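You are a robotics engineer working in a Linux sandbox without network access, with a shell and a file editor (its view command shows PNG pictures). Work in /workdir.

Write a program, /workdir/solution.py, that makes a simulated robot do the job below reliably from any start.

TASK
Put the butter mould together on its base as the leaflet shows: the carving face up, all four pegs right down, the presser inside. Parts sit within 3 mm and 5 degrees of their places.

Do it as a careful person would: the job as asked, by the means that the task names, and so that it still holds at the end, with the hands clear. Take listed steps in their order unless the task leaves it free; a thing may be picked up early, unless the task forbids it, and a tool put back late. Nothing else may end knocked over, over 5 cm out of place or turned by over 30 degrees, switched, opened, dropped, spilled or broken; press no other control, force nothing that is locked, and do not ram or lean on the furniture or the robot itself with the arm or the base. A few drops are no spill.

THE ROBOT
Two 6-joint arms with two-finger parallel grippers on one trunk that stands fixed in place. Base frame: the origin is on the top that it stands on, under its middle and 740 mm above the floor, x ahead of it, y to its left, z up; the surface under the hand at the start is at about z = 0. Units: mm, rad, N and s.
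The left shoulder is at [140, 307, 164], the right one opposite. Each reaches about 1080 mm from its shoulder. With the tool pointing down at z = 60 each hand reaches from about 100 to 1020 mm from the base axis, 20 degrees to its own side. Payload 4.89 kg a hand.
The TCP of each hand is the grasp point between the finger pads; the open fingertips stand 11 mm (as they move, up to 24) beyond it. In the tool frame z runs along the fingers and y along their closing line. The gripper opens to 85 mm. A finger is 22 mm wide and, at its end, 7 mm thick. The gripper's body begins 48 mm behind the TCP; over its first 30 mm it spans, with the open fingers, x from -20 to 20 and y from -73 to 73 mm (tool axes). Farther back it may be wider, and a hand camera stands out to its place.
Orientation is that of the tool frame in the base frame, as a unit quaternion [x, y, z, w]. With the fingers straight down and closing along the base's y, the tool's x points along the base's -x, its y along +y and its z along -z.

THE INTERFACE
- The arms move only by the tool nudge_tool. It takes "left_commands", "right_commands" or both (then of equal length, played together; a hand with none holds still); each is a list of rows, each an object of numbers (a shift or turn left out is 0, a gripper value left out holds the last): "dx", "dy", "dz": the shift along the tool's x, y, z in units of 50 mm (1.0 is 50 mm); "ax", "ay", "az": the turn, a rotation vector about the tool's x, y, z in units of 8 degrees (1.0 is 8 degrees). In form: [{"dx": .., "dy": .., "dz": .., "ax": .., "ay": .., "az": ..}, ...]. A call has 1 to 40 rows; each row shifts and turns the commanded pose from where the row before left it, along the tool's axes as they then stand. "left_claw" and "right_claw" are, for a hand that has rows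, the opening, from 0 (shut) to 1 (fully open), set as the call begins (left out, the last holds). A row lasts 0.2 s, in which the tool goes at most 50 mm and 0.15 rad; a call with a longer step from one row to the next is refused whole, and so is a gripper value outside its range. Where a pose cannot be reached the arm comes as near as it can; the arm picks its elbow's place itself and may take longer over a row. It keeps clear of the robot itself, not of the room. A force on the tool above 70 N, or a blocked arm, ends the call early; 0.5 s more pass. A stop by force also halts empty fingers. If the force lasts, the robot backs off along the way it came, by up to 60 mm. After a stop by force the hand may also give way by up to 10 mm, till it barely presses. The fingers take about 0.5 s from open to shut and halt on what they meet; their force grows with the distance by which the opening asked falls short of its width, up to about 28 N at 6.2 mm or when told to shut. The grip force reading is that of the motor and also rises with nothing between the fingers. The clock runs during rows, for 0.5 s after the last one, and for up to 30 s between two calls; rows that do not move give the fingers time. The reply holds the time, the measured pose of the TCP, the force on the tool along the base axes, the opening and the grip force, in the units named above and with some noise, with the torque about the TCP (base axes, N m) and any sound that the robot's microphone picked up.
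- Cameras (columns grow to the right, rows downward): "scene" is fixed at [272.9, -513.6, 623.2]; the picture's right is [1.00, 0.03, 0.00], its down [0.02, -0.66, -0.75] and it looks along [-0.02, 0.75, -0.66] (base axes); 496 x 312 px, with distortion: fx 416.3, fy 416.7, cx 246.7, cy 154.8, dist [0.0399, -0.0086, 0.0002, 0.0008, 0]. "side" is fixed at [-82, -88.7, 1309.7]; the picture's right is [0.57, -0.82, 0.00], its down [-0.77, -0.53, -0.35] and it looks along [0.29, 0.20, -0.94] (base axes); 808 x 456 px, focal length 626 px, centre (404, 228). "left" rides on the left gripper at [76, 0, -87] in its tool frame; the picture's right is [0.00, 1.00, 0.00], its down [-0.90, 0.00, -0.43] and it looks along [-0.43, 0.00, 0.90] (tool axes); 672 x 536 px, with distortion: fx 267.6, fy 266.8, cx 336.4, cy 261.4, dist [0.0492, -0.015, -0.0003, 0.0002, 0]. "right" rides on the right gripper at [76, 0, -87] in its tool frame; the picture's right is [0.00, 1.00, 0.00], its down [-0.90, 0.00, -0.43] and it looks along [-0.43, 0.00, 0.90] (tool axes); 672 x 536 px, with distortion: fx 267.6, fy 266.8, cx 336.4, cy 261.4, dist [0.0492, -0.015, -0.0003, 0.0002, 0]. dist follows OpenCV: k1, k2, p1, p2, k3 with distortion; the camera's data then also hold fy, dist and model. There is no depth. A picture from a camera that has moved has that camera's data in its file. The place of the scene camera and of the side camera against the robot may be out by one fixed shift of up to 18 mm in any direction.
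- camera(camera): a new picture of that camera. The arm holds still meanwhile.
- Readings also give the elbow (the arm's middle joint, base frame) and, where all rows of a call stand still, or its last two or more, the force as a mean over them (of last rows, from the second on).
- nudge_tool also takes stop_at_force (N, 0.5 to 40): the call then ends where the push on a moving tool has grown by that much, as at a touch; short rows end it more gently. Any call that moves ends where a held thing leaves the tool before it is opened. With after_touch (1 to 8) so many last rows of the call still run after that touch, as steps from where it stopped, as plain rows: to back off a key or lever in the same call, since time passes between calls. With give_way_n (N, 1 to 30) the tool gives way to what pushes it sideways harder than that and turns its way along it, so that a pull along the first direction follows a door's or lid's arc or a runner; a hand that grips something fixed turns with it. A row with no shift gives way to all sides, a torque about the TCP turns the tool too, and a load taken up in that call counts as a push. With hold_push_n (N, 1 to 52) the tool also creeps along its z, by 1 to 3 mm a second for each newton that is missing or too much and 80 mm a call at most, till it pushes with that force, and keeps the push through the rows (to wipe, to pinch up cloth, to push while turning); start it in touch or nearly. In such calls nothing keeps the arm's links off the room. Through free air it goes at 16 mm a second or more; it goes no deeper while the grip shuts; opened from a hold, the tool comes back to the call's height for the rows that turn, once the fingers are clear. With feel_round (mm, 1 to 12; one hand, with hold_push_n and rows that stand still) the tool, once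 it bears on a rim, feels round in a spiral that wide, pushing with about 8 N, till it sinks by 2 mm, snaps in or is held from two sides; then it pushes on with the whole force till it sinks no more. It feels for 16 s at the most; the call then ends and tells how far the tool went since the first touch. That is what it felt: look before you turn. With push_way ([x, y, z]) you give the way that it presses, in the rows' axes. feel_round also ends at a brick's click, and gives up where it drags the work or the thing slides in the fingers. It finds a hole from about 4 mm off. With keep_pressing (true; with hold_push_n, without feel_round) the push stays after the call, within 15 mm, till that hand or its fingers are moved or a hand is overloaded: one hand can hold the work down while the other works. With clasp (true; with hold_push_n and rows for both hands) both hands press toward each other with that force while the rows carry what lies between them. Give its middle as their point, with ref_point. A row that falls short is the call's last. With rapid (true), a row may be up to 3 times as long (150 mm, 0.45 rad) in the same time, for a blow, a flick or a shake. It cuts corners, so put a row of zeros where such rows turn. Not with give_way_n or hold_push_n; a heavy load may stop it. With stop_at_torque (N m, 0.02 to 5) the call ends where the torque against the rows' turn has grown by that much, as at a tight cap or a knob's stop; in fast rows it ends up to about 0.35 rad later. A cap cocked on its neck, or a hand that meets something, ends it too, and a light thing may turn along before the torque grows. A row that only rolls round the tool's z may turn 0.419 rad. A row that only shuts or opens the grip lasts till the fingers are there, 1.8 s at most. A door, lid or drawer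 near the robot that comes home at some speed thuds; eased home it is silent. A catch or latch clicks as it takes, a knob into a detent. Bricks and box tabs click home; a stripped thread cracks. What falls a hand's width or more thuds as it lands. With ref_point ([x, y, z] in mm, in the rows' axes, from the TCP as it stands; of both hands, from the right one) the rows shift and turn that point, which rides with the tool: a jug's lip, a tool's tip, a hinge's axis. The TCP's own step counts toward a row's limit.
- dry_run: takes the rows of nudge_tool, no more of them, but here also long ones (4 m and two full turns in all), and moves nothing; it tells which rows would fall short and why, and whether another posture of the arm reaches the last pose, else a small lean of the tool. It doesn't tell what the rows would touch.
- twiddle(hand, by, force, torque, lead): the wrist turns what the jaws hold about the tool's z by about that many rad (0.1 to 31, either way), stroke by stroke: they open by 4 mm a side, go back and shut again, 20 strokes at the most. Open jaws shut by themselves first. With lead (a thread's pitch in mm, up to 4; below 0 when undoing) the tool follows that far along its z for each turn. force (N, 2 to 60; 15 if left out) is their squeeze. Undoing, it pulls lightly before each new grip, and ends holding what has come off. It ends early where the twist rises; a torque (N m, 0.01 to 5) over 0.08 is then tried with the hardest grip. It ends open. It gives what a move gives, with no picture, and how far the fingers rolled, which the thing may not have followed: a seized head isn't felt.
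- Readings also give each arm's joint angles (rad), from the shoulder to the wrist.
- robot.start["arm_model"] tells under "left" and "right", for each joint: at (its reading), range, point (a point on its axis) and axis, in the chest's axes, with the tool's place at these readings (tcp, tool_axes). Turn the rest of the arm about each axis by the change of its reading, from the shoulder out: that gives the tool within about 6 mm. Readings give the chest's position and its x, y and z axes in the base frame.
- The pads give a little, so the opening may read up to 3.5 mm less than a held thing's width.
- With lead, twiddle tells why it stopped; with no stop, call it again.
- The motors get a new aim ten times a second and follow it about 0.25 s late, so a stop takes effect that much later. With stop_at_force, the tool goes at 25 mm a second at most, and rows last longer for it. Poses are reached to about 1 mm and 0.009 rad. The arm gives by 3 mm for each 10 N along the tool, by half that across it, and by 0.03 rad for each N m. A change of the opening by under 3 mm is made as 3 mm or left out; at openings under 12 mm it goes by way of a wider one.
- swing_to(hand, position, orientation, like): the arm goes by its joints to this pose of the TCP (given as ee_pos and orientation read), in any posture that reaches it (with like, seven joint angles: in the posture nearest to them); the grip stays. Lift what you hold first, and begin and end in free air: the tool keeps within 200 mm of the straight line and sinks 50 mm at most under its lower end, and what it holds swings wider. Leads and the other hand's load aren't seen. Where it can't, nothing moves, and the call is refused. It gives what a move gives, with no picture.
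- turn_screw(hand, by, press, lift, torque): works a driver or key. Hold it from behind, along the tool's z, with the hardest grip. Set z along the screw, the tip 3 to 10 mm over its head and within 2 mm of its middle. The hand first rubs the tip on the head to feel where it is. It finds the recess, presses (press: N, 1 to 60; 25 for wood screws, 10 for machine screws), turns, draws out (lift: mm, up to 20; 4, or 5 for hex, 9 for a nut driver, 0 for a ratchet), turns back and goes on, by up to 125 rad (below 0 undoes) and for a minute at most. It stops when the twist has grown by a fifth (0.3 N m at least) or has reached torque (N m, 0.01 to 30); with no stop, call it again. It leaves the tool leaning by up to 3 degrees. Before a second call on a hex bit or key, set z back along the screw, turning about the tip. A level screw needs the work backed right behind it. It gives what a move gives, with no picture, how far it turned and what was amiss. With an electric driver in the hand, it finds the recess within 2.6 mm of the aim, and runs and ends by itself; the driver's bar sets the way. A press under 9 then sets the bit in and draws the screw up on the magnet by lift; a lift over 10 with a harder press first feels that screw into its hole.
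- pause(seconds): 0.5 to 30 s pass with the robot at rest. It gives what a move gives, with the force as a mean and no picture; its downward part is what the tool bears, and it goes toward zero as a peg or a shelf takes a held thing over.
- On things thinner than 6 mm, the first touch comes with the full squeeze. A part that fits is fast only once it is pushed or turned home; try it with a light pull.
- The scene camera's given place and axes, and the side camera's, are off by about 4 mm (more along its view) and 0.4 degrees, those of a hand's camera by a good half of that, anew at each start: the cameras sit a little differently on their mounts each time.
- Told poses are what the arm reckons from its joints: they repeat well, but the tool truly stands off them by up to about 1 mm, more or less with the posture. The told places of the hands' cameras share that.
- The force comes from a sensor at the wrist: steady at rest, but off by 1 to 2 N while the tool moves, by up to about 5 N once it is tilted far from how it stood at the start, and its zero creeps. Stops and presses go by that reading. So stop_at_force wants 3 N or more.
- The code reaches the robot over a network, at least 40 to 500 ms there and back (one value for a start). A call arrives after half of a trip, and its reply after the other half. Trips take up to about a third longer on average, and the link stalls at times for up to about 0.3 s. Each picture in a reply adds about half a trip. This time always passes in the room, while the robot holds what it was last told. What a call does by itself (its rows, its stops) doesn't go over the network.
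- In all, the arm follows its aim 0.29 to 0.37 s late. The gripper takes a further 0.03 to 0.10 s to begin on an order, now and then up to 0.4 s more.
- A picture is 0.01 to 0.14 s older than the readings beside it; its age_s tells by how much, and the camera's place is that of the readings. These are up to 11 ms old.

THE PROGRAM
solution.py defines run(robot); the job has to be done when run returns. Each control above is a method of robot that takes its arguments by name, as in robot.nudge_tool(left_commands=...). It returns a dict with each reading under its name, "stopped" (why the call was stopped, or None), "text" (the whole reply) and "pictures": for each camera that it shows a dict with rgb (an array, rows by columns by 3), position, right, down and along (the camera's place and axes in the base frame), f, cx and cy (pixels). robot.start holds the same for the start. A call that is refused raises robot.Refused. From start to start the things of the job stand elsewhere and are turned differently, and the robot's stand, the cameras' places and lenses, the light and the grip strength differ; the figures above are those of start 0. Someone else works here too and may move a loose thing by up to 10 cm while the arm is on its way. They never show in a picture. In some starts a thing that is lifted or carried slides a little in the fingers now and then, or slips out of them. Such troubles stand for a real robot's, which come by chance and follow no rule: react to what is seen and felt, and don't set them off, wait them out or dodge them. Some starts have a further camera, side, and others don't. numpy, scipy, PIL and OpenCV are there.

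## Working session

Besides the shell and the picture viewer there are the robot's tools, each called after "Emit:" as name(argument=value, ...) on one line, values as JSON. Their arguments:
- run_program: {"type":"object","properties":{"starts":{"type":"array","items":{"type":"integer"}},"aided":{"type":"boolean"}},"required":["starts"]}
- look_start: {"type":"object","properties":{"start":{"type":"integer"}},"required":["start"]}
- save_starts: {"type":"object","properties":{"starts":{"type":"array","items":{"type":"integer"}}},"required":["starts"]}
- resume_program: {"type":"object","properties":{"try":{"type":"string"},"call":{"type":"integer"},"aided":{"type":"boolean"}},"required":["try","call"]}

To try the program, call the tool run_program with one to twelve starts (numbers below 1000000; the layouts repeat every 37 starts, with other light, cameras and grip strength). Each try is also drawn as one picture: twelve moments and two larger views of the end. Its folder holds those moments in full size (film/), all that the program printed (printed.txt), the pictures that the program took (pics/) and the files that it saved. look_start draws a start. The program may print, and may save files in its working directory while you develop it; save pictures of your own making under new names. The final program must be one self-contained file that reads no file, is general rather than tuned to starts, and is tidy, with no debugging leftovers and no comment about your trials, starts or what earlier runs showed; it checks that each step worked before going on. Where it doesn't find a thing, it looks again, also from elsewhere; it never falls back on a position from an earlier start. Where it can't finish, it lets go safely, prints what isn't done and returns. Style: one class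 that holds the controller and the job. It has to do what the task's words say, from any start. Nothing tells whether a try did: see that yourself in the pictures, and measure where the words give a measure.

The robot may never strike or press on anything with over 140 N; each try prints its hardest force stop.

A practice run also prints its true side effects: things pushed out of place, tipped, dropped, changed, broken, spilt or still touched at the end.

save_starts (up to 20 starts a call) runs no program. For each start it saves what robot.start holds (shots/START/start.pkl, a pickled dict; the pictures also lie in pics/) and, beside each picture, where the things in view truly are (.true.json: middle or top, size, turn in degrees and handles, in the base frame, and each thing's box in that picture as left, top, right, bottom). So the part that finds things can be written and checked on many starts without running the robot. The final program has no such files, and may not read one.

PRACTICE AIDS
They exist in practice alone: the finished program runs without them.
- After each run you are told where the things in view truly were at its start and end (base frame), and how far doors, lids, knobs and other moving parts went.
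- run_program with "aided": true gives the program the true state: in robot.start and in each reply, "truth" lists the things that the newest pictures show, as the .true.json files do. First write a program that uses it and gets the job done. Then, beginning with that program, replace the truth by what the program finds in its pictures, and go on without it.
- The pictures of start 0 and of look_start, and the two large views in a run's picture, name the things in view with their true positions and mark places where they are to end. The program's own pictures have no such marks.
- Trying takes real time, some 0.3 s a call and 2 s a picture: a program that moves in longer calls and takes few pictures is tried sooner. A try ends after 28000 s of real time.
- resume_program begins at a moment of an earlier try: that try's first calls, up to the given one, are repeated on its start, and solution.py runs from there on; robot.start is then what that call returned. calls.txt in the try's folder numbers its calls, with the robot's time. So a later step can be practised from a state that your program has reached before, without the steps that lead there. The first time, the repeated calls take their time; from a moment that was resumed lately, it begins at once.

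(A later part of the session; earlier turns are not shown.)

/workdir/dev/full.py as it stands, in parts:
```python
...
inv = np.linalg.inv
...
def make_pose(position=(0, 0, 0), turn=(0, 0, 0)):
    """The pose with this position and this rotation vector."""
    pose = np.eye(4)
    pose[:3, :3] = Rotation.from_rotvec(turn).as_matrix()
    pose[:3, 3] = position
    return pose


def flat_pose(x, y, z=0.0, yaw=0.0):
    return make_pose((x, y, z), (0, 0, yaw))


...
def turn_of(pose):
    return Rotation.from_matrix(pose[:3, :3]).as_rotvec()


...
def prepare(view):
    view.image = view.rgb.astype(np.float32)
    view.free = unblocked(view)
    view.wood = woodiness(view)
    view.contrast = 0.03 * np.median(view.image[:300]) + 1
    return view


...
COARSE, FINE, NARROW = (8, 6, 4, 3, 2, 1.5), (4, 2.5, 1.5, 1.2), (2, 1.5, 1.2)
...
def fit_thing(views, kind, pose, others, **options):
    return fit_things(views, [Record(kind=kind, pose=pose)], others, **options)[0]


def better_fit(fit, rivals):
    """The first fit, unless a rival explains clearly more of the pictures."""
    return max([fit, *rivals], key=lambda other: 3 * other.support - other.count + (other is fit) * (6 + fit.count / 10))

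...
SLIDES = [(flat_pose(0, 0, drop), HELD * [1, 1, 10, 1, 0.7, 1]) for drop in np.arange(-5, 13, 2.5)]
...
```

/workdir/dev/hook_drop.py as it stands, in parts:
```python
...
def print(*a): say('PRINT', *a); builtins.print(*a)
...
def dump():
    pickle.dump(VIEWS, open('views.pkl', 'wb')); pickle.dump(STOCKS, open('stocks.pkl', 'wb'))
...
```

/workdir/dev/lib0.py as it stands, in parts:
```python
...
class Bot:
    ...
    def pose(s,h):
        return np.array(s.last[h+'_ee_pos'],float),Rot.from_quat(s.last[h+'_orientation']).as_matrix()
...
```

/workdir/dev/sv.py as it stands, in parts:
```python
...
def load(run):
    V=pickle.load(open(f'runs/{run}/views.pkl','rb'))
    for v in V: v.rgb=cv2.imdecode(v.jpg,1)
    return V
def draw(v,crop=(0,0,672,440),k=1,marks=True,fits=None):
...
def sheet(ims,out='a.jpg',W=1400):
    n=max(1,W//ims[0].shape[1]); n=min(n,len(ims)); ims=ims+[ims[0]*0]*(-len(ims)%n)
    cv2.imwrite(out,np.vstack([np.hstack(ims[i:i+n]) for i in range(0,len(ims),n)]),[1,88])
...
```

```bash
cd /workdir && sed -n 749,790p runs/030_start44/log.txt | cut -c1-200; python dev/sv.py 030_start44 96 97 98 99 -z 150,150,520,440,1.85
```

```text
FETCH presser
TAKE left presser w32 c0.0 tilt0
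TRAVEL left
  #306 t666.4 l rows30  pos [ 199.5 -405.1  142.2] F [1.3 0.4 0.1] w 22.3 g 0 
  #307 t668.2 l rows4 {'left_cl': 0.49} pos [ 199.5 -405.1  142.2] F [ 1.   0.5 -0.1] w 42.5 g 0 
  #308 look v94
    fit v94 presser a0.88 n189 at [ 200.15 -404.58   -1.39] step [ 0.56  0.79 -1.06  0.05  0.1   0.2 ]
  #309 t670.2 l rows4  pos [ 198.9 -404.   117.9] F [0.6 0.  0.4] w 42.5 g 0 
  #310 look v95
    fit v95 presser a0.85 n191 at [ 199.3  -404.5    -2.05] step [-0.15  0.84 -0.66  0.05  0.07  0.04]
  #311 t672.1 l rows3  pos [ 198.8 -404.2  111.4] F [0.4 0.3 0.6] w 42.5 g 0 
  #312 t675.4 l rows12 {'stop_at': 5.0} pos [ 198.8 -403.8   81.2] F [ 1.2  0.6 -0.1] w 42.5 g 0 
  #313 t677.2 l rows4 {'left_cl': 0.0} pos [ 198.8 -403.7   81.5] F [1.2 1.2 1.2] w 31.7 g 33 
  #314 look v96
    fit v96 presser a0.73 n150 at [ 199.98 -404.67   -1.97] step [-0.13 -0.29  0.12 -0.07  0.16 -0.19]
  #315 t680.9 l rows12  pos [ 198.4 -403.3  202.9] F [ 0.8  0.5 -0.9] w 31.7 g 33 
PUT left
TRAVEL left
  #316 t684.8 l rows15  pos [297.4   0.7 201.3] F [ 0.8  0.1 -1.7] w 31.7 g 33 
  #317 look v97
    fit v97 presser a0.13 n160 at [298.73   0.17 117.7 ] step [ 0.28  0.1  -0.05  0.07 -0.19  0.02]
    RIVAL presser a0.13->0.24 n162 [-0.48 -0.33 -2.56 -0.21  0.3  -0.06]
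    fit v97 base a0.97 n188 at [300.18  -0.6   -0.33] step [-0.54 -0.26 -0.16  0.08 -0.    0.01]
    fit v97 base a0.97 n188 at [300.16  -0.6   -0.36] step [-0.    0.02 -0.03  0.07 -0.   -0.  ]
    SIGHT presser h 86.6 [ 0.35  1.26 86.09 -0.24  0.38 -0.35]
  #318 t687.0 l rows4  pos [299.5   0.1 180.5] F [ 0.3  0.8 -0.1] w 31.7 g 32 
  #319 look v98
    fit v98 presser a0.12 n161 at [299.86  -0.07  96.79] step [-0.1   0.17  0.1   0.08  0.02 -0.03]
    fit v98 base a0.89 n188 at [300.12  -0.45  -0.54] step [ 0.15  0.07 -0.22  0.08 -0.01 -0.05]
    fit v98 base a0.89 n189 at [300.1   -0.46  -0.58] step [-0.    0.02 -0.03  0.06 -0.01 -0.  ]
    SIGHT presser h 65.4 [ 0.39  0.14 65.24  0.03 -0.14  0.21]
  #320 t690.5 l rows10 {'stop_at': 5.0} pos [296.    1.1 168.2] F [0.2 0.1 0. ] w 31.7 g 33 
  #321 t692.8 l rows7 {'stop_at': 5.0} pos [295.5   0.6 162.3] F [0.6 0.5 1.5] w 31.7 g 33 
  #322 t694.4 l rows4 {'stop_at': 5.0} pos [293.7   3.1 162.5] F [ 0.2 -0.9  0.9] w 31.7 g 33 
  #323 t697.2 l rows26 {'stop_at': 5.0} pos [295.3   3.4 161.9] F [0.7 0.  0.4] w 31.7 g 33 in row 10 (left hand): the force on the tool changed by as muc
  #324 look v99
    fit v99 presser a0.14 n161 at [299.39   0.91  78.45] step [-0.13  0.02  0.09 -0.    0.04 -0.  ]
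    RIVAL presser a0.14->0.36 n168 [ 1.09 -3.14  0.09 -2.59 -0.66  0.14]
    fit v99 base a0.96 n132 at [300.16  -0.35  -0.45] step [ 0.11 -0.04  0.09 -0.02 -0.    0.07]
    fit v99 base a0.96 n132 at [300.17  -0.34  -0.44] step [ 0.   -0.01  0.01 -0.02 -0.    0.  ]
    SIGHT presser h 49.2 [ 1.3   0.77 46.81 -2.2   1.39  0.4 ]
  #325 t703.5 l rows23 {'stop_at': 5.0} pos [296.3  -1.4 167.4] F [ 0.7  0.3 -1. ] w 31.7 g 32 
```

View /workdir/a.jpg

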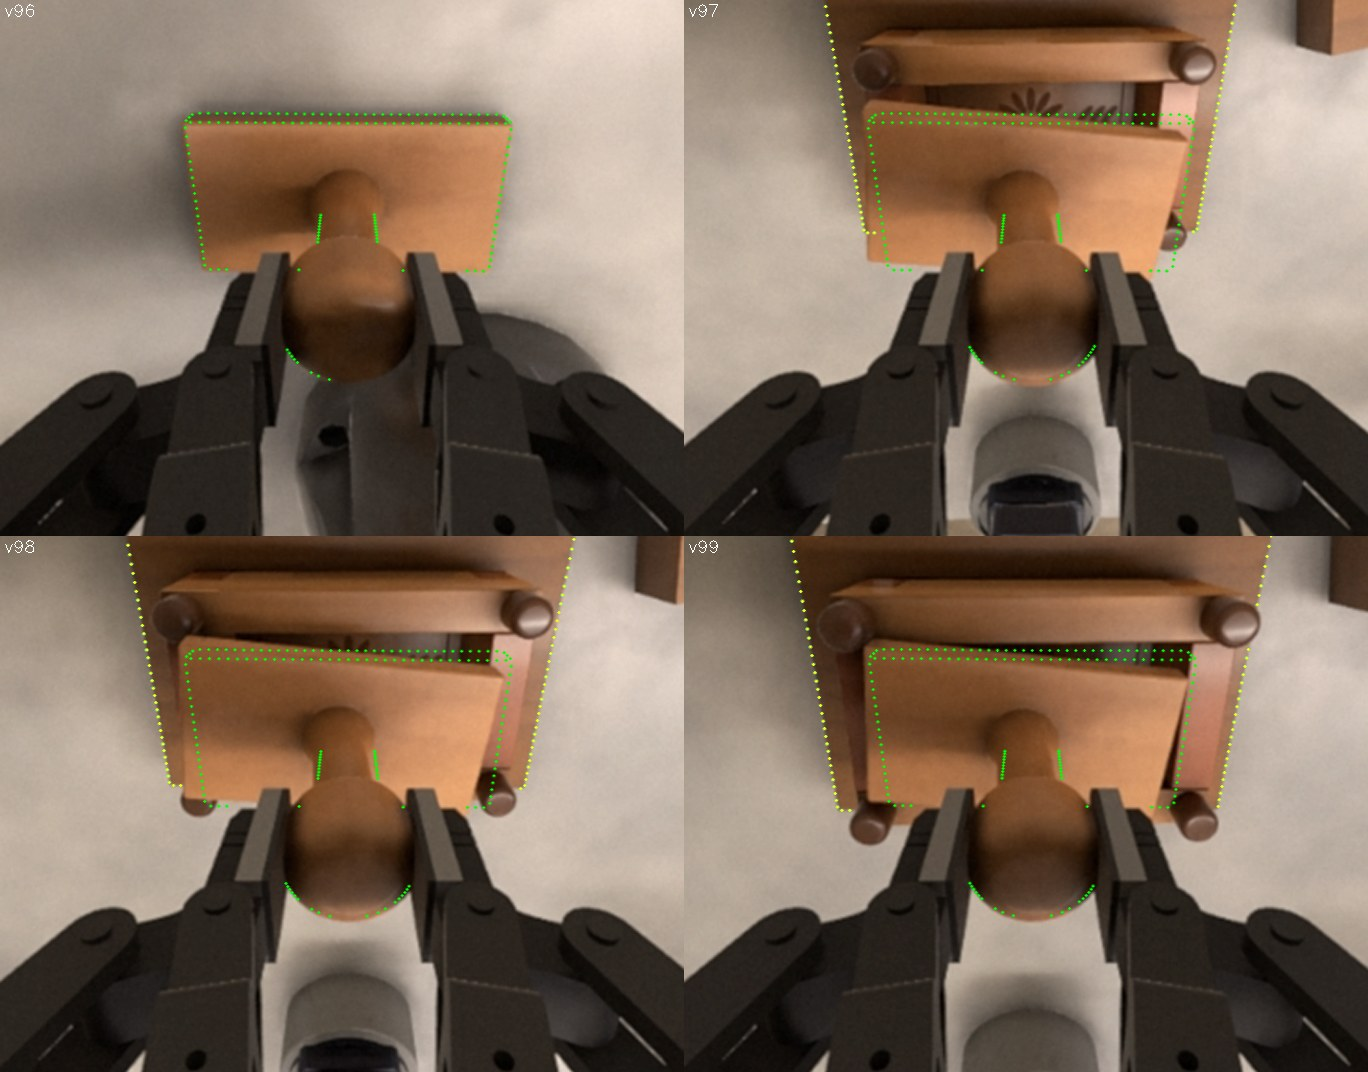

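```bash
cd /workdir && grep -n -E "TAKE.*presser|fit v[0-9]+ presser|PRINT" runs/030_start45/log.txt | cut -c1-140 | head -40
```

```text
394:PRINT dropped peg
519:    fit v63 presser a0.00 n0 at [ 319.93 -251.89    0.07] step [ 0. -0. -0. -0.  0.  0.]
577:    fit v70 presser a0.65 n105 at [ 320.09 -251.55    0.06] step [-0.12 -0.35 -0.02 -0.04 -0.    0.11]
633:    fit v77 presser a0.83 n218 at [ 319.14 -251.64   -2.19] step [ 0.82 -0.17 -2.26  0.12 -0.09  0.13]
679:TAKE left presser w32 c0.0 tilt0
686:    fit v84 presser a0.74 n177 at [ 319.71 -251.65   -1.05] step [ 0.25 -0.22 -1.12  0.06 -0.09 -0.2 ]
689:    fit v85 presser a0.90 n176 at [ 319.64 -251.78   -2.05] step [ 0.06  0.13 -1.    0.09 -0.01  0.27]
694:    fit v86 presser a0.79 n122 at [ 319.96 -251.92   -1.97] step [-0.02 -0.33  0.2  -0.21  0.46  0.01]
700:    fit v87 presser a0.75 n123 at [206.07 135.37 118.93] step [-0.12 -0.23  0.13 -0.19  0.1  -0.02]
706:    fit v88 presser a0.72 n122 at [205.79 135.42  96.53] step [-0.07 -0.37  0.02 -0.29  0.04  0.02]
716:    fit v89 presser a0.72 n103 at [206.71 134.19  68.27] step [-0.25 -0.31 -0.22 -0.22  0.11  0.06]
728:    fit v90 presser a0.13 n72 at [204.05 135.82  47.83] step [-0.01 -0.02 -0.   -0.01  0.    0.  ]
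736:    fit v91 presser a0.15 n56 at [205.31 135.39  48.06] step [-0.03 -0.02 -0.04 -0.02  0.01 -0.  ]
744:    fit v92 presser a0.23 n57 at [205.17 133.83  47.8 ] step [ 0.01 -0.01  0.02 -0.   -0.    0.  ]
753:    fit v93 presser a0.34 n69 at [204.04 136.06  47.88] step [-0.04 -0.29 -0.04 -0.16  0.02 -0.  ]
762:    fit v94 presser a0.31 n84 at [205.07 135.33  47.84] step [ 0.02 -0.03  0.05 -0.02 -0.01  0.  ]
770:    fit v95 presser a0.36 n112 at [205.35 134.8   49.89] step [-0.01  0.02  0.03 -0.01  0.01 -0.  ]
781:    fit v96 presser a0.33 n118 at [204.34 135.13  49.5 ] step [ 0.03  0.21  0.14  0.05 -0.02 -0.05]
787:PRINT the presser doesn't go into its place
797:    fit v97 presser a0.13 n167 at [ 62.   166.55 139.04] step [-0.01  0.1  -0.08  0.03  0.01 -0.01]
802:    fit v98 presser a0.13 n160 at [107.04  27.19 139.4 ] step [ 0.01  0.14 -0.02  0.04 -0.    0.  ]
806:    fit v99 presser a0.10 n167 at [249.57  -4.37 138.1 ] step [-0.02  0.28  0.04  0.13  0.   -0.  ]
810:    fit v100 presser a0.15 n177 at [348.19 104.72 137.4 ] step [-0.02  0.33 -0.    0.13  0.01 -0.  ]
814:    fit v101 presser a0.14 n177 at [304.04 243.65 137.86] step [-0.    0.25 -0.04  0.08  0.   -0.01]
841:    fit v102 presser a0.19 n177 at [171.05 143.61 132.31] step [ 0.02 -0.07 -0.01 -0.06 -0.01  0.02]
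847:    fit v103 presser a0.22 n176 at [205.99 135.55  97.21] step [-0.03  0.48 -0.24  0.15 -0.    0.02]
853:    fit v104 presser a0.20 n177 at [206.29 133.23  92.43] step [-0.04  0.49 -0.1   0.2   0.02  0.01]
860:    fit v105 presser a0.21 n176 at [205.1  134.16  92.59] step [-0.05  0.43 -0.25  0.14  0.02 -0.02]
872:    fit v106 presser a0.41 n117 at [205.96 134.97  49.51] step [-0.01  0.07 -0.02  0.01  0.01 -0.03]
879:    fit v107 presser a0.38 n103 at [204.91 135.01  49.55] step [-0.02 -0.04 -0.07 -0.05  0.01 -0.02]
886:    fit v108 presser a0.35 n101 at [204.51 134.98  49.52] step [-0.01  0.02 -0.07 -0.01  0.01 -0.02]
894:    fit v109 presser a0.33 n119 at [204.91 135.34  49.4 ] step [-0.    0.14 -0.04  0.07  0.    0.04]
901:    fit v110 presser a0.30 n121 at [205.22 135.35  49.29] step [-0.    0.   -0.06 -0.02  0.   -0.02]
909:    fit v111 presser a0.35 n104 at [204.8  134.97  49.45] step [-0.01  0.04 -0.05 -0.    0.01 -0.01]
916:PRINT the presser doesn't go into its place
925:    fit v112 presser a0.14 n164 at [ 60.56 109.49 138.28] step [-0.01 -0.16  0.04 -0.07  0.   -0.01]
930:    fit v113 presser a0.11 n149 at [154.18  -1.89 138.48] step [-0.02 -0.23  0.01 -0.12  0.   -0.  ]
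934:    fit v114 presser a0.10 n177 at [299.46  24.05 139.03] step [-0.01 -0.1  -0.   -0.05  0.   -0.  ]
938:    fit v115 presser a0.14 n177 at [348.72 161.52 138.12] step [-0.01 -0.23  0.04 -0.12 -0.   -0.01]
942:    fit v116 presser a0.14 n177 at [253.94 272.79 138.26] step [-0.01 -0.27  0.01 -0.16  0.   -0.01]
```

```bash
cd /workdir && sed -n 706,760p runs/030_start45/log.txt | cut -c1-170; python dev/sv.py 030_start45 89 90 97 103 -z 150,150,520,440,1.85
```

```text
    fit v88 presser a0.72 n122 at [205.79 135.42  96.53] step [-0.07 -0.37  0.02 -0.29  0.04  0.02]
    fit v88 base a0.96 n130 at [205.14 134.86  -0.31] step [ 0.06  0.04 -0.06  0.    0.02 -0.01]
    fit v88 base a0.96 n130 at [205.15 134.86  -0.33] step [-0.01  0.   -0.02  0.    0.02  0.  ]
    SIGHT presser h 64.9 [-0.58 -0.72 64.85 -0.11 -0.02  0.24]
  #301 t625.4 l rows10 {'stop_at': 5.0} pos [203.7 131.7 167.5] F [ 0.7 -0.6 -0.7] w 31.5 g 23 
  #302 t627.5 l rows7 {'stop_at': 5.0} pos [203.  132.3 161.9] F [ 0.9 -0.6 -0.9] w 31.5 g 22 
  #303 t629.1 l rows4 {'stop_at': 5.0} pos [200.3 130.1 161.2] F [ 1.4 -0.5 -0.9] w 31.5 g 23 
  #304 t635.0 l rows26 {'stop_at': 5.0} pos [204.2 133.8 156.2] F [1.2 0.1 0. ] w 31.5 g 22 
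  #305 t637.4 l rows7 {'stop_at': 5.0} pos [206.4 134.1 152.1] F [ 2.5 -2.4  1.3] w 31.5 g 23 in row 7 (left hand): the force on the tool changed by as much
  #306 look v89
    fit v89 presser a0.72 n103 at [206.71 134.19  68.27] step [-0.25 -0.31 -0.22 -0.22  0.11  0.06]
    RIVAL presser a0.72->0.83 n115 [ 7.84  0.08  0.49  0.02 -6.39 -0.18]
    fit v89 base a0.96 n129 at [204.96 135.02  -0.5 ] step [ 0.22 -0.1  -0.18  0.01  0.02  0.02]
    fit v89 base a0.96 n129 at [204.97 135.02  -0.53] step [-0.01  0.   -0.04  0.01  0.02 -0.  ]
    SIGHT presser h 42.9 [ 5.82  0.43 37.21 -0.04 -6.06  0.19]
  #307 t641.2 l rows14 {'stop_at': 5.0} pos [202.6 132.3 167.9] F [ 0.4 -0.3 -0.7] w 31.5 g 23 
  #308 t643.4 l rows7 {'stop_at': 5.0} pos [203.8 132.8 162. ] F [ 0.5 -0.8 -0.6] w 31.5 g 23 
  #309 t645.3 l rows6 {'stop_at': 5.0} pos [206.4 128.  161.8] F [ 0.6 -0.1 -1. ] w 31.5 g 23 
  #310 t651.5 l rows27 {'stop_at': 5.0} pos [204.6 133.4 156.9] F [ 0.6 -0.5 -0.8] w 31.5 g 23 
  #311 t653.6 l rows7 {'stop_at': 5.0} pos [204.1 135.7 152.3] F [-0.5 -0.4  1.3] w 31.5 g 23 
  #312 t656.3 l rows16 {'stop_at': 5.0} pos [202.8 135.9 131.6] F [-1.6 -0.1  1.3] w 31.5 g 23 in row 10 (left hand): the force on the tool changed by as muc
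  #313 look v90
    fit v90 presser a0.13 n72 at [204.05 135.82  47.83] step [-0.01 -0.02 -0.   -0.01  0.    0.  ]
    RIVAL presser a0.13->0.27 n69 [-9.59  0.1   0.74  0.06  7.73  0.12]
    fit v90 base a0.96 n117 at [204.99 135.12  -0.44] step [ 0.   -0.1   0.06  0.01  0.   -0.01]
    fit v90 base a0.96 n117 at [204.99 135.12  -0.43] step [ 0.   -0.    0.01  0.01  0.   -0.  ]
    SIGHT presser h 16.6 [ 1.03 -0.36 16.27 -0.21 -0.21 -0.07]
  #314 t659.0 l rows8 {'stop_at': 5.0} pos [205.6 135.5 150.9] F [ 0.5 -0.9 -0.9] w 31.5 g 22 
  #315 t661.7 l rows16 {'stop_at': 5.0} pos [203.9 136.1 131.8] F [-1.  -0.3  1.2] w 31.5 g 24 in row 11 (left hand): the force on the tool changed by as muc
  #316 look v91
    fit v91 presser a0.15 n56 at [205.31 135.39  48.06] step [-0.03 -0.02 -0.04 -0.02  0.01 -0.  ]
    RIVAL presser a0.15->0.41 n73 [-14.18   0.09   1.56   0.06  11.46   0.2 ]
    fit v91 base a0.96 n117 at [204.93 134.9   -0.48] step [-0.01  0.23 -0.04  0.01  0.01  0.01]
    fit v91 base a0.96 n117 at [204.93 134.9   -0.49] step [-0.    0.   -0.01  0.01  0.    0.  ]
    SIGHT presser h 16.7 [-0.27 -0.53 16.59 -0.05  0.07  0.17]
  #317 t664.3 l rows8 {'stop_at': 5.0} pos [205.2 135.4 151.1] F [ 0.6 -0.3 -1.3] w 31.5 g 23 
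  #318 t667.0 l rows16 {'stop_at': 5.0} pos [204.6 134.8 131.8] F [ 0.2 -0.8  1.1] w 31.5 g 22 in row 10 (left hand): the force on the tool changed by as muc
  #319 look v92
    fit v92 presser a0.23 n57 at [205.17 133.83  47.8 ] step [ 0.01 -0.01  0.02 -0.   -0.    0.  ]
    RIVAL presser a0.23->0.48 n66 [-11.67  -0.13   0.89  -0.07   9.32   0.17]
    fit v92 base a0.96 n116 at [204.63 134.93  -0.65] step [ 0.29  0.06 -0.17  0.   -0.   -0.  ]
    fit v92 base a0.96 n116 at [204.64 134.93  -0.67] step [-0.    0.   -0.02  0.    0.    0.  ]
    SIGHT presser h 26.1 [-12.58   0.81  17.32   0.15   9.25   0.09]
  #320 t676.3 l rows40 {'stop_at': 5.0} pos [203.7 135.3 143.4] F [ 0.5 -0.8 -0.8] w 31.5 g 23 
  #321 t680.5 l rows17 {'stop_at': 5.0} pos [204.  135.3 148.4] F [ 0.6 -0.2 -1. ] w 31.5 g 23 
  #322 t682.9 l rows16 {'stop_at': 5.0} pos [203.8 135.6 131.6] F [ 0.4 -0.4  0.3] w 31.5 g 23 in row 9 (left hand): the force on the tool changed by as much
  #323 look v93
    fit v93 presser a0.34 n69 at [204.04 136.06  47.88] step [-0.04 -0.29 -0.04 -0.16  0.02 -0.  ]
    RIVAL presser a0.34->0.51 n82 [-15.17   0.35   1.86   0.22  12.27   0.24]
    fit v93 base a0.96 n132 at [205.2  134.88  -0.59] step [-0.55 -0.12  0.05  0.01  0.   -0.03]
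    fit v93 base a0.96 n130 at [205.2  134.88  -0.58] step [ 0.    0.    0.01  0.01  0.   -0.  ]
    SIGHT presser h 30.2 [-13.79  -0.42  18.42  -0.06  12.6    0.3 ]
  #324 t692.0 l rows40 {'stop_at': 5.0} pos [205.9 135.  142.6] F [ 0.8 -0.4 -1. ] w 31.5 g 23 
  #325 t700.2 l rows37 {'stop_at': 5.0} pos [208.2 134.7 153. ] F [ 0.9  0.2 -1.1] w 31.5 g 23 
  #326 t703.1 l rows16 {'stop_at': 5.0} pos [208.1 134.5 130.6] F [-1.3  0.7  1. ] w 31.5 g 23 in row 12 (left hand): the force on the tool changed by as muc
```

View /workdir/a.jpg

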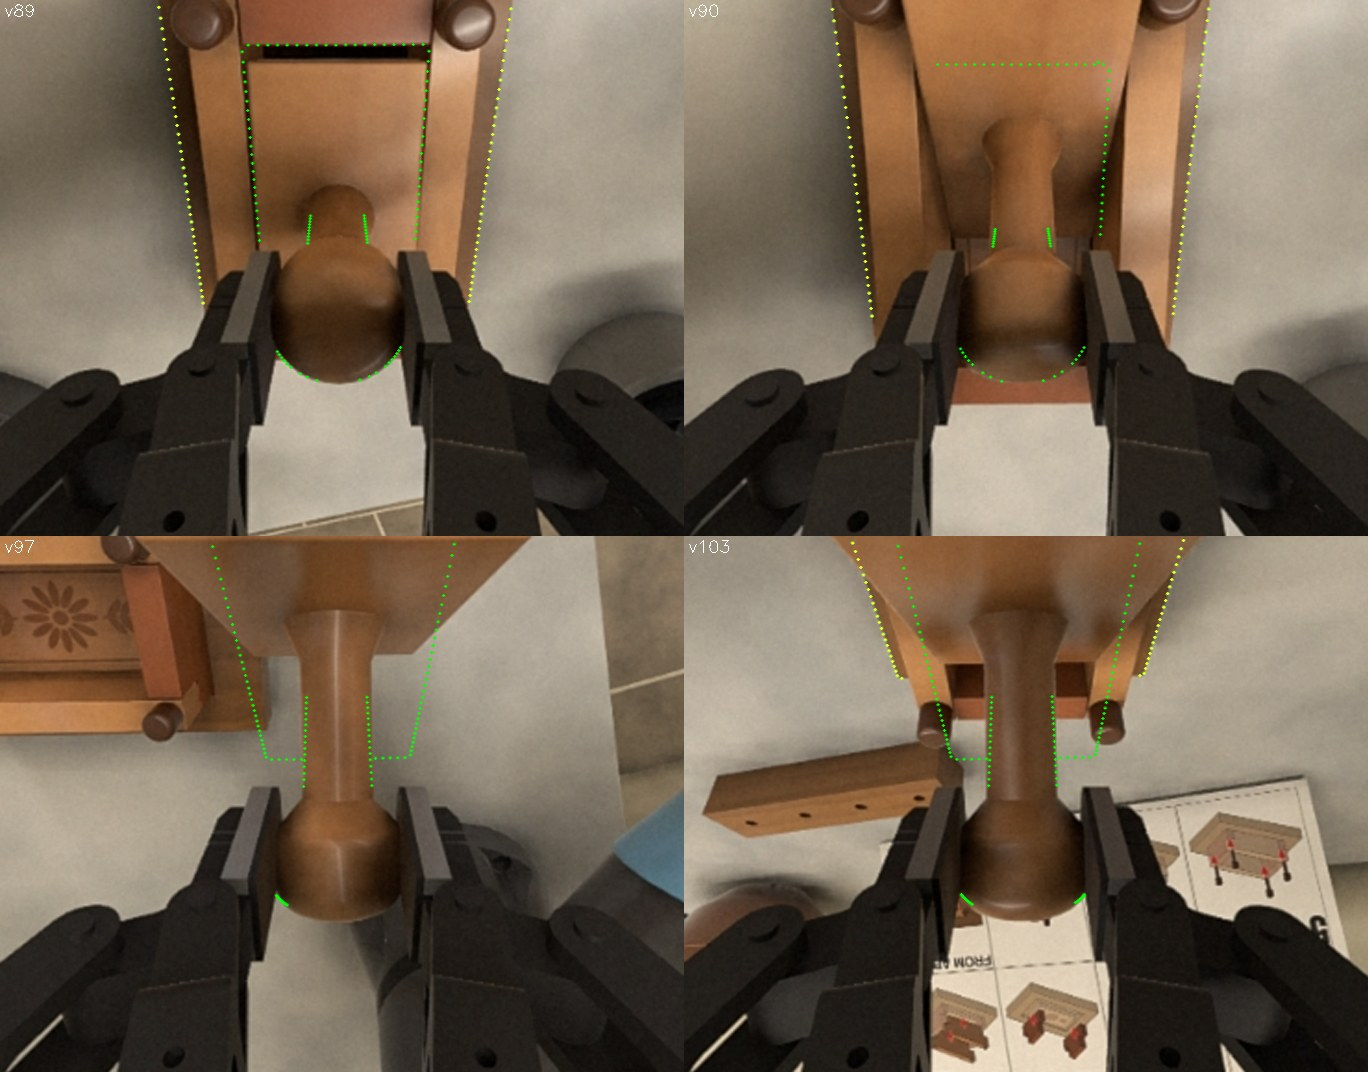

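```bash
cd /workdir && cat > dev/t40.py <<'EOF'
import glob,re,sys,numpy as np
from collections import defaultdict
H=defaultdict(list); N=defaultdict(list); Z=defaultdict(list)
for f in sorted(glob.glob('runs/0[2-9]*/log.txt')):
    kind=None; hs=[]
    for l in open(f):
        if l.startswith('PUT'): hs=[]
        m=re.match(r'\s+SIGHT (.*) h (\S+) \[(.*)\]',l)
        if m: kind=m[1]; hs.append((float(m[2]),[float(x) for x in m[3].split()]))
        if 'SEAT' in l and hs:
            H[kind].append(hs[-1][1][2]); N[kind].append(len(hs)-2); hs=[]
for k in H: print(k,len(H[k]),'z pct',np.percentile(H[k],[5,25,50,75,95]).round(2),'tries',np.bincount(np.clip(N[k],0,9)))
EOF
python dev/t40.py; ls runs | tail -50 | tr '\n' ' '; cat src/e_search.py | sed -n 1,212p | grep -n "^def " 
```

```text
plate 37 z pct [-0.16  0.09  0.24  0.4   0.76] tries [ 1 30  5  0  0  1]
end board 75 z pct [-0.38 -0.09  0.13  0.32  0.79] tries [ 2 67  1  1  2  0  1  0  1]
side board 67 z pct [-0.61 -0.23  0.03  0.44 21.33] tries [ 1 55  2  2  1  0  0  0  6]
peg 99 z pct [-0.93 -0.36  0.17  0.67  1.64] tries [ 0 89  4  3  1  0  0  0  2]
presser 40 z pct [ -1.18  -0.47  19.28  36.33 113.24] tries [ 9 17  2  0  0  0  0  0 12]
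016_start4 016_start6 016_start7 017_start12 018_start12 019_start12 020_start17 021_start17 022_start15 022_start2 022_start22 022_start23 022_start27 022_start7 023_start15 023_start2 023_start22 023_start23 023_start27 023_start7 024_start2 025_start1 025_start10 025_start3 025_start4 025_start5 025_start6 025_start8 025_start9 026_start16 027_start18 027_start19 027_start24 027_start28 027_start29 027_start32 028_start24 028_start34 028_start35 028_start37 028_start38 028_start39 029_start40 029_start41 029_start42 029_start43 030_start44 030_start45 030_start46 030_start47 11:def plane(xs, ys):
15:def on_sheet(places):
20:def find_leaflet(views):
38:def off_sheet(view, leaflet):
45:def mean_wood(views, points, leaflet=None):
55:def wood_map(views, leaflet):
62:def erase(wood, things):
70:def stencil(boxes):
82:def likely_poses(wood, kind, stance, count):
99:def find_wall(views):
120:def straight_edges(view):
129:def edge_planes(view, points, known, leaflet):
148:def edge_field(views, points, known, leaflet):
162:def darkness(views, points):
172:def tumbled_poses(views, kind, place, known, leaflet, trials=100000):
```

```bash
cd /workdir && cat > dev/t40.py <<'EOF'
import glob,re,sys,numpy as np
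from collections import defaultdict
P=defaultdict(list)
for f in sorted(glob.glob('runs/%s*/log.txt'%(sys.argv[1] if sys.argv[1:] else '0[1-9]'))):
    cur=None
    for l in open(f):
        if l.startswith('PUT'): cur=[]; first=True
        m=re.match(r'\s+SIGHT (.*) h (\S+) \[(.*)\]',l)
        if m and cur is not None:
            if not cur: P[m[1]].append((f.split('/')[1],cur))
            cur.append((float(m[2]),[float(x) for x in m[3].split()]))
for k,ps in P.items():
    ok=[(r,c) for r,c in ps if c[-1][0]<5]
    print(k,len(ps),'ok',len(ok),'z pct',np.percentile([c[-1][1][2] for r,c in ok],[5,25,50,75,95]).round(2),'tries',np.bincount([len(c)-2 for r,c in ok]))
    if k=='presser': print('  multi:',[(r,[h for h,_ in c[2:]]) for r,c in ps if len(c)>3 and r[:3] not in('030',)])
EOF
python dev/t40.py; grep -h -A9 "^TAKE.*presser w32 c0.0 tilt0" runs/02[5-9]*/log.txt | grep "presser a" | awk '{print $8,$9,$10,$11}' | tr -d '[]' | awk 'NR%2==0{printf "%s ", $3}'; echo; python - <<'EOF'
import pickle,sys
sys.path[:0]=['.','dev']
import json,glob
for t in json.load(open(glob.glob('shots/0/pics/*right.true.json')[0]))[:20]:
    print(t) if 'presser' in str(t) else None
EOF
```

```text
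plate 51 ok 46 z pct [-0.12  0.1   0.22  0.4   0.72] tries [ 0 38  5  1  1  1]
end board 95 ok 93 z pct [-0.35 -0.09  0.13  0.35  0.77] tries [ 0 75  5  5  4  0  2  0  2]
side board 90 ok 75 z pct [-0.69 -0.25 -0.02  0.24  0.7 ] tries [ 0 66  5  2  2]
peg 119 ok 114 z pct [-0.98 -0.37  0.17  0.72  1.73] tries [  0 100   6   4   2   1   0   0   0   1]
presser 43 ok 20 z pct [-1.35 -1.1  -0.57 -0.19  0.02] tries [ 0 18  2]
  multi: [('023_start27', [3.5, 0.8]), ('028_start37', [4.0, -0.9])]
-1.31 -1.13 -1.51 0.69 -0.88 -0.75 -1.34 -0.17 -0.32 -1.41 Traceback (most recent call last):
  File "<stdin>", line 4, in <module>
KeyError: slice(None, 20, None)
```

```bash
cd /workdir && cat > dev/t41.py <<'EOF'
"""held fits with low agreement: what does a wide search find"""
import sys; sys.path[:0]=['.','dev']
from full import *
import sv, glob, pickle, time
np.set_printoptions(suppress=True,precision=1,linewidth=200)
def six(T): return np.r_[T[:3, 3], np.degrees(turn_of(T))]
cases=[]; tot=0
for d in sorted(glob.glob('runs/02[2-9]*')+glob.glob('runs/03*')):
    try: V=pickle.load(open(d+'/views.pkl','rb'))
    except Exception: continue
    last=-9; k=0
    for v in V:
        if not v.load: continue
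        fs=[f for f in v.fits if 'pivot' in f[3]]
        if not fs: continue
        tot+=1
        t0,f,others,o=fs[0]
        if f.agreement<0.5:
            k=k+1 if v.n-last<3 else 0; last=v.n
            if k<3:
                v.fits=[fs[0]]; cases.append((d[5:],v))
pickle.dump(cases,open('dev/heldcases.pkl','wb')); print(len(cases),tot)
EOF
python dev/t41.py
cat > dev/t42.py <<'EOF'
import sys; sys.path[:0]=['.','dev']
from full import *
import sv, pickle, time
np.set_printoptions(suppress=True,precision=1,linewidth=200)
def six(T): return np.r_[T[:3, 3], np.degrees(turn_of(T))]
cases=pickle.load(open('dev/heldcases.pkl','rb')); out=[]
for i,(r,view) in enumerate(cases):
    view.rgb=cv2.imdecode(view.jpg,1); prepare(view)
    t0,f,others,o=view.fits[0]; kind=t0.kind
    pads=o['pivot']
    def fit_from(change, spreads, reaches):
        return fit_thing([view], kind, pads @ change @ inv(pads) @ t0.pose, others, spreads=spreads, reaches=reaches, pivot=pads)
    a=better_fit(f,[fit_from(*c,FINE) for c in SLIDES])
    if a.agreement>=0.5: continue
    t=time.time()
    spins=np.arange(-2,3)*0.14 if kind=='presser' else [0]
    sp=np.array([2,0.3,4,0.008,0.07,0.07 if kind=='presser' else 0.005])
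    b=better_fit(a,[fit_from(make_pose((0,0,dz),(0,sw,0))@flat_pose(0,0,0,s),sp,COARSE[1:]) for sw in np.arange(-5,6)*0.12 for s in spins for dz in (0,)])
    print(i,r,'v%d'%view.n,kind,'a %.2f %.2f -> %.2f n%d'%(f.agreement,a.agreement,b.agreement,b.count),six(inv(pads)@b.pose@inv(t0.pose)@pads),'%.1fs'%(time.time()-t),flush=True)
    view.fits=[(t0,b,others,o)]; out.append((i,r,Record(**{k:x for k,x in vars(view).items() if k not in('image','free','wood','rgb')})))
    for k in('image','free','wood','rgb'): delattr(view,k)
pickle.dump(out,open('dev/heldout.pkl','wb'))
EOF
python dev/t42.py
```

```text
67 1692
2 023_start15 v94 peg a 0.49 0.49 -> 0.49 n54 [ 0.6 -0.1  0.1 -0.1  0.   0. ] 0.1s
3 023_start2 v15 plate a 0.23 0.44 -> 0.92 n144 [  0.6   0.    0.9   0.2 -10.   -0.3] 0.2s
4 023_start2 v16 plate a 0.25 0.46 -> 0.88 n144 [  0.7   0.    0.8   0.5 -10.   -0.3] 0.2s
11 023_start23 v111 side board a 0.25 0.39 -> 0.53 n130 [ 1.5  0.4 -0.   0.2 -7.5 -0.2] 0.1s
12 023_start23 v112 side board a 0.42 0.49 -> 0.78 n131 [ 5.   0.3  2.6  0.2 -7.  -0.2] 0.1s
13 023_start23 v115 side board a 0.47 0.47 -> 0.78 n131 [ 5.4  0.4 -1.4  0.4 -6.5 -0.3] 0.1s
14 023_start23 v116 side board a 0.28 0.49 -> 0.49 n137 [-0.  -0.1 10.2  0.  -0.1 -0.3] 0.2s
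15 023_start23 v118 side board a 0.39 0.39 -> 0.59 n135 [ 4.1  0.1 -1.2 -0.1 -3.4 -0.2] 0.2s
16 023_start23 v141 side board a 0.49 0.49 -> 0.59 n139 [ 0.7  0.1 -1.8 -0.1 -1.2 -0.1] 0.2s
17 023_start27 v80 peg a 0.42 0.45 -> 0.64 n116 [-0.   0.5 -1.3 -1.7 12.9 -0. ] 0.1s
18 023_start27 v81 peg a 0.19 0.19 -> 0.19 n21 [ 0. -0.  0.  0.  0.  0.] 0.1s
19 023_start27 v88 presser a 0.27 0.47 -> 0.53 n72 [-1.2  0.  -0.1 -0.3  5.8  1.9] 0.7s
20 023_start7 v82 side board a 0.09 0.33 -> 0.59 n129 [-2.4  0.1 15.   0.1 -5.4 -0.2] 0.2s
26 025_start3 v83 end board a 0.47 0.47 -> 0.91 n106 [ 0.1  0.   0.7 -0.1 -5.7  0. ] 0.1s
27 025_start4 v120 end board a 0.00 0.00 -> 0.00 n0 [ 0. -0. -0. -0. -0. -0.] 0.1s
30 026_start16 v74 peg a 0.45 0.45 -> 0.53 n67 [-2.7  0.1  2.1 -0.1 10.2 -0. ] 0.1s
31 027_start29 v75 peg a 0.49 0.49 -> 0.75 n105 [ 0.5 -0.2  4.2  0.  -5.3  0. ] 0.1s
34 027_start32 v134 peg a 0.47 0.47 -> 0.74 n108 [-0.5 -0.   1.   0.2 -2.5 -0. ] 0.1s
35 027_start32 v135 peg a 0.49 0.49 -> 0.87 n108 [-0.2 -0.1  0.9  0.2 -2.7  0. ] 0.1s
36 027_start32 v144 peg a 0.47 0.47 -> 0.85 n109 [-0.5 -0.   1.6  0.2 -3.4  0. ] 0.1s
38 028_start34 v49 peg a 0.47 0.47 -> 0.47 n53 [-0.  -0.1 -0.  -0.  -0.   0. ] 0.1s
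39 028_start34 v63 peg a 0.47 0.47 -> 0.47 n54 [-0.1  0.   0.   0.  -0.  -0. ] 0.1s
40 028_start35 v15 plate a 0.05 0.09 -> 0.34 n161 [-0.3 -0.2  2.8 -0.  33.5  0.2] 0.1s
41 028_start35 v16 plate a 0.18 0.22 -> 0.75 n164 [-0.1  0.1  0.1 -0.5 14.7 -0.6] 0.1s
43 028_start39 v21 plate a 0.28 0.47 -> 0.90 n144 [ 0.5 -0.1  0.7  0.2 -8.9 -0.2] 0.2s
45 029_start40 v113 peg a 0.46 0.46 -> 0.51 n63 [-2.   0.2  1.6 -0.2 10.9 -0. ] 0.1s
46 029_start41 v78 peg a 0.41 0.41 -> 0.52 n133 [  1.3   0.3  -1.1  -0.  -34.3  -0. ] 0.1s
49 030_start44 v97 presser a 0.13 0.24 -> 0.48 n160 [-0.3 -0.7 -2.   1.6  0.2  6.2] 0.8s
50 030_start44 v98 presser a 0.12 0.12 -> 0.48 n161 [ 0.3 -0.6 -2.3  1.7 -0.3  6.4] 0.9s
51 030_start44 v99 presser a 0.14 0.24 -> 0.42 n165 [ 0.1 -0.  -1.2  1.1  2.5 -0.6] 0.9s
52 030_start45 v90 presser a 0.13 0.13 -> 0.77 n163 [-3.   0.  -0.5 -0.2 32.8  0.8] 0.7s
53 030_start45 v91 presser a 0.15 0.15 -> 0.73 n176 [-3.4  0.  -0.4 -0.3 38.5  0.8] 0.7s
54 030_start45 v92 presser a 0.23 0.23 -> 0.88 n157 [-3.7  0.  -0.3 -0.3 41.4  0.8] 0.7s
55 030_start45 v161 presser a 0.49 0.49 -> 0.79 n194 [-2.7 -0.1  1.8  0.5  2.8  1.5] 0.9s
56 030_start45 v163 presser a 0.46 0.46 -> 0.88 n182 [-3.3  0.   1.9  0.9  2.9  1. ] 0.9s
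57 030_start46 v58 peg a 0.48 0.48 -> 0.68 n99 [ -0.2   0.2   1.6  -0.2 -10.4   0. ] 0.1s
59 030_start46 v172 peg a 0.27 0.27 -> 0.79 n82 [ 0.1  0.   4.6 -0.2 -4.8  0. ] 0.1s
60 030_start46 v173 peg a 0.27 0.35 -> 0.57 n35 [  0.4   0.   -0.    0.2 -13.5  -0. ] 0.1s
61 030_start46 v174 peg a 0.28 0.35 -> 0.47 n90 [-0.  -0.1  0.5  0.6  2.5 -0. ] 0.1s
64 030_start47 v220 side board a 0.45 0.45 -> 0.79 n128 [ 1.  -0.3 -3.3 -0.  -7.1  0.1] 0.1s
65 030_start47 v221 side board a 0.44 0.44 -> 0.83 n128 [ 1.2 -0.2 -3.6 -0.  -7.   0.3] 0.2s
66 030_start47 v222 side board a 0.45 0.45 -> 0.86 n128 [ 1.1 -0.1 -4.  -0.1 -6.5  0.3] 0.2s
```

```bash
cd /workdir && cat > dev/t43.py <<'EOF'
import sys; sys.path[:0]=['.','dev']
from full import *
import sv, pickle
out={i:v for i,r,v in pickle.load(open('dev/heldout.pkl','rb'))}
z=[float(x) for x in sys.argv[1].split(',')]; ims=[]
for i in map(int,sys.argv[2:]):
    v=out[i]; v.rgb=cv2.imdecode(v.jpg,1); v.n=i; ims.append(sv.draw(v,tuple(map(int,z[:4])),z[4]))
sv.sheet(ims)
EOF
python dev/t43.py 280,170,392,360,3 17 30 31 34 45 46 57 59
```

```text
(no output)
```

View /workdir/a.jpg

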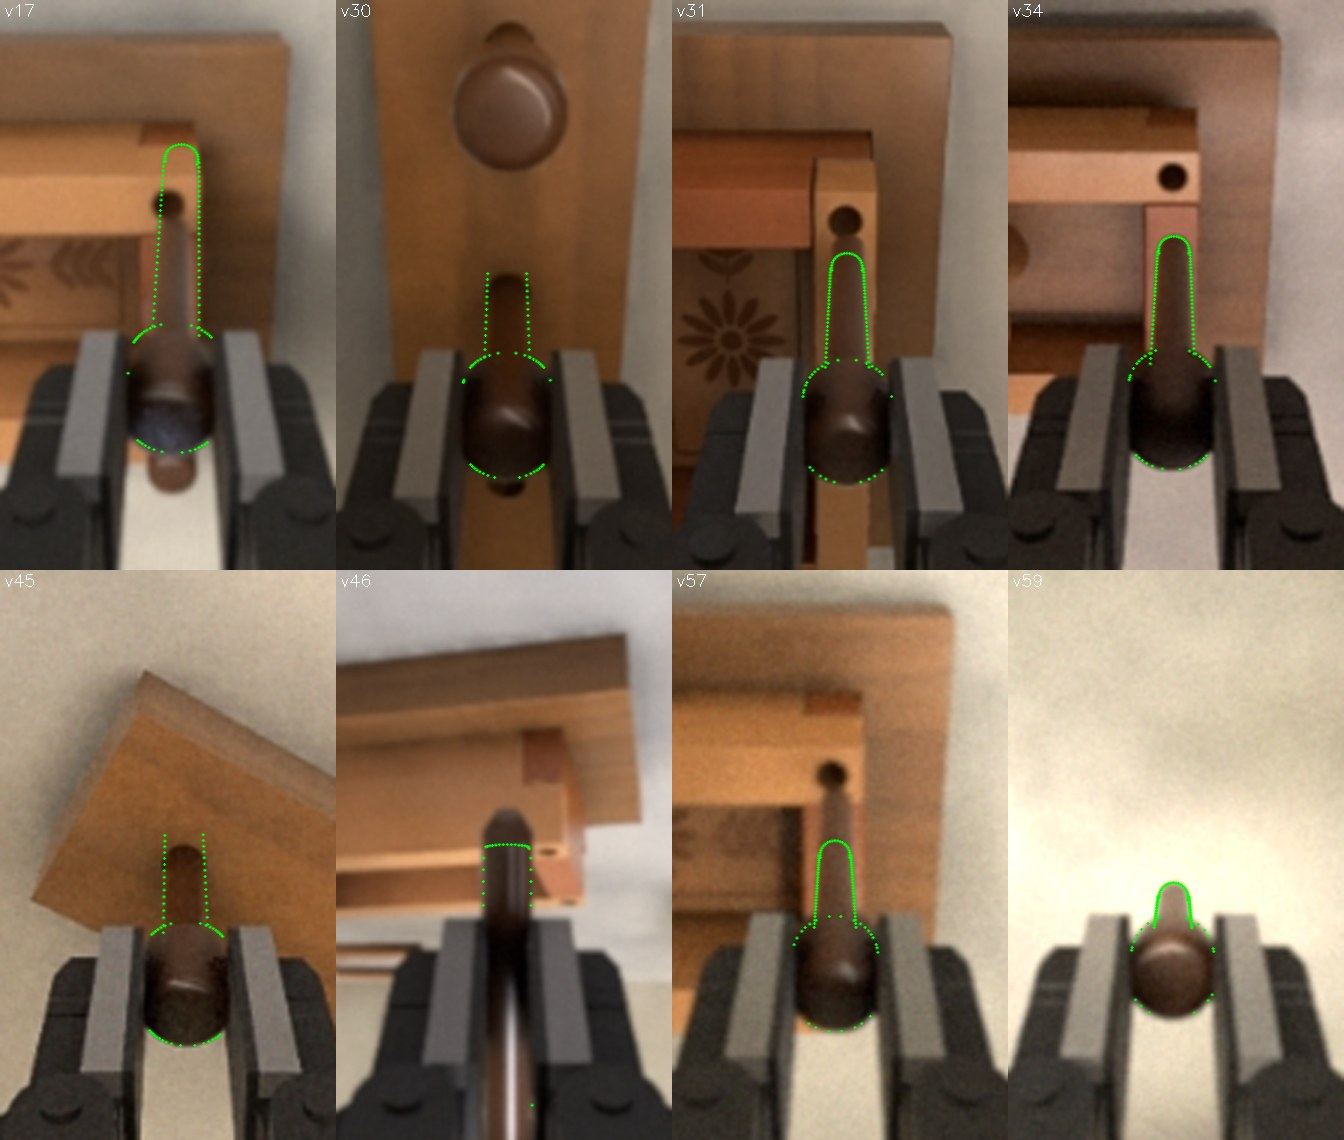

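```bash
cd /workdir && python dev/t43.py 140,40,540,380,1.15 49 51 19 40 41 11 14 15 20
```

```text
(no output)
```

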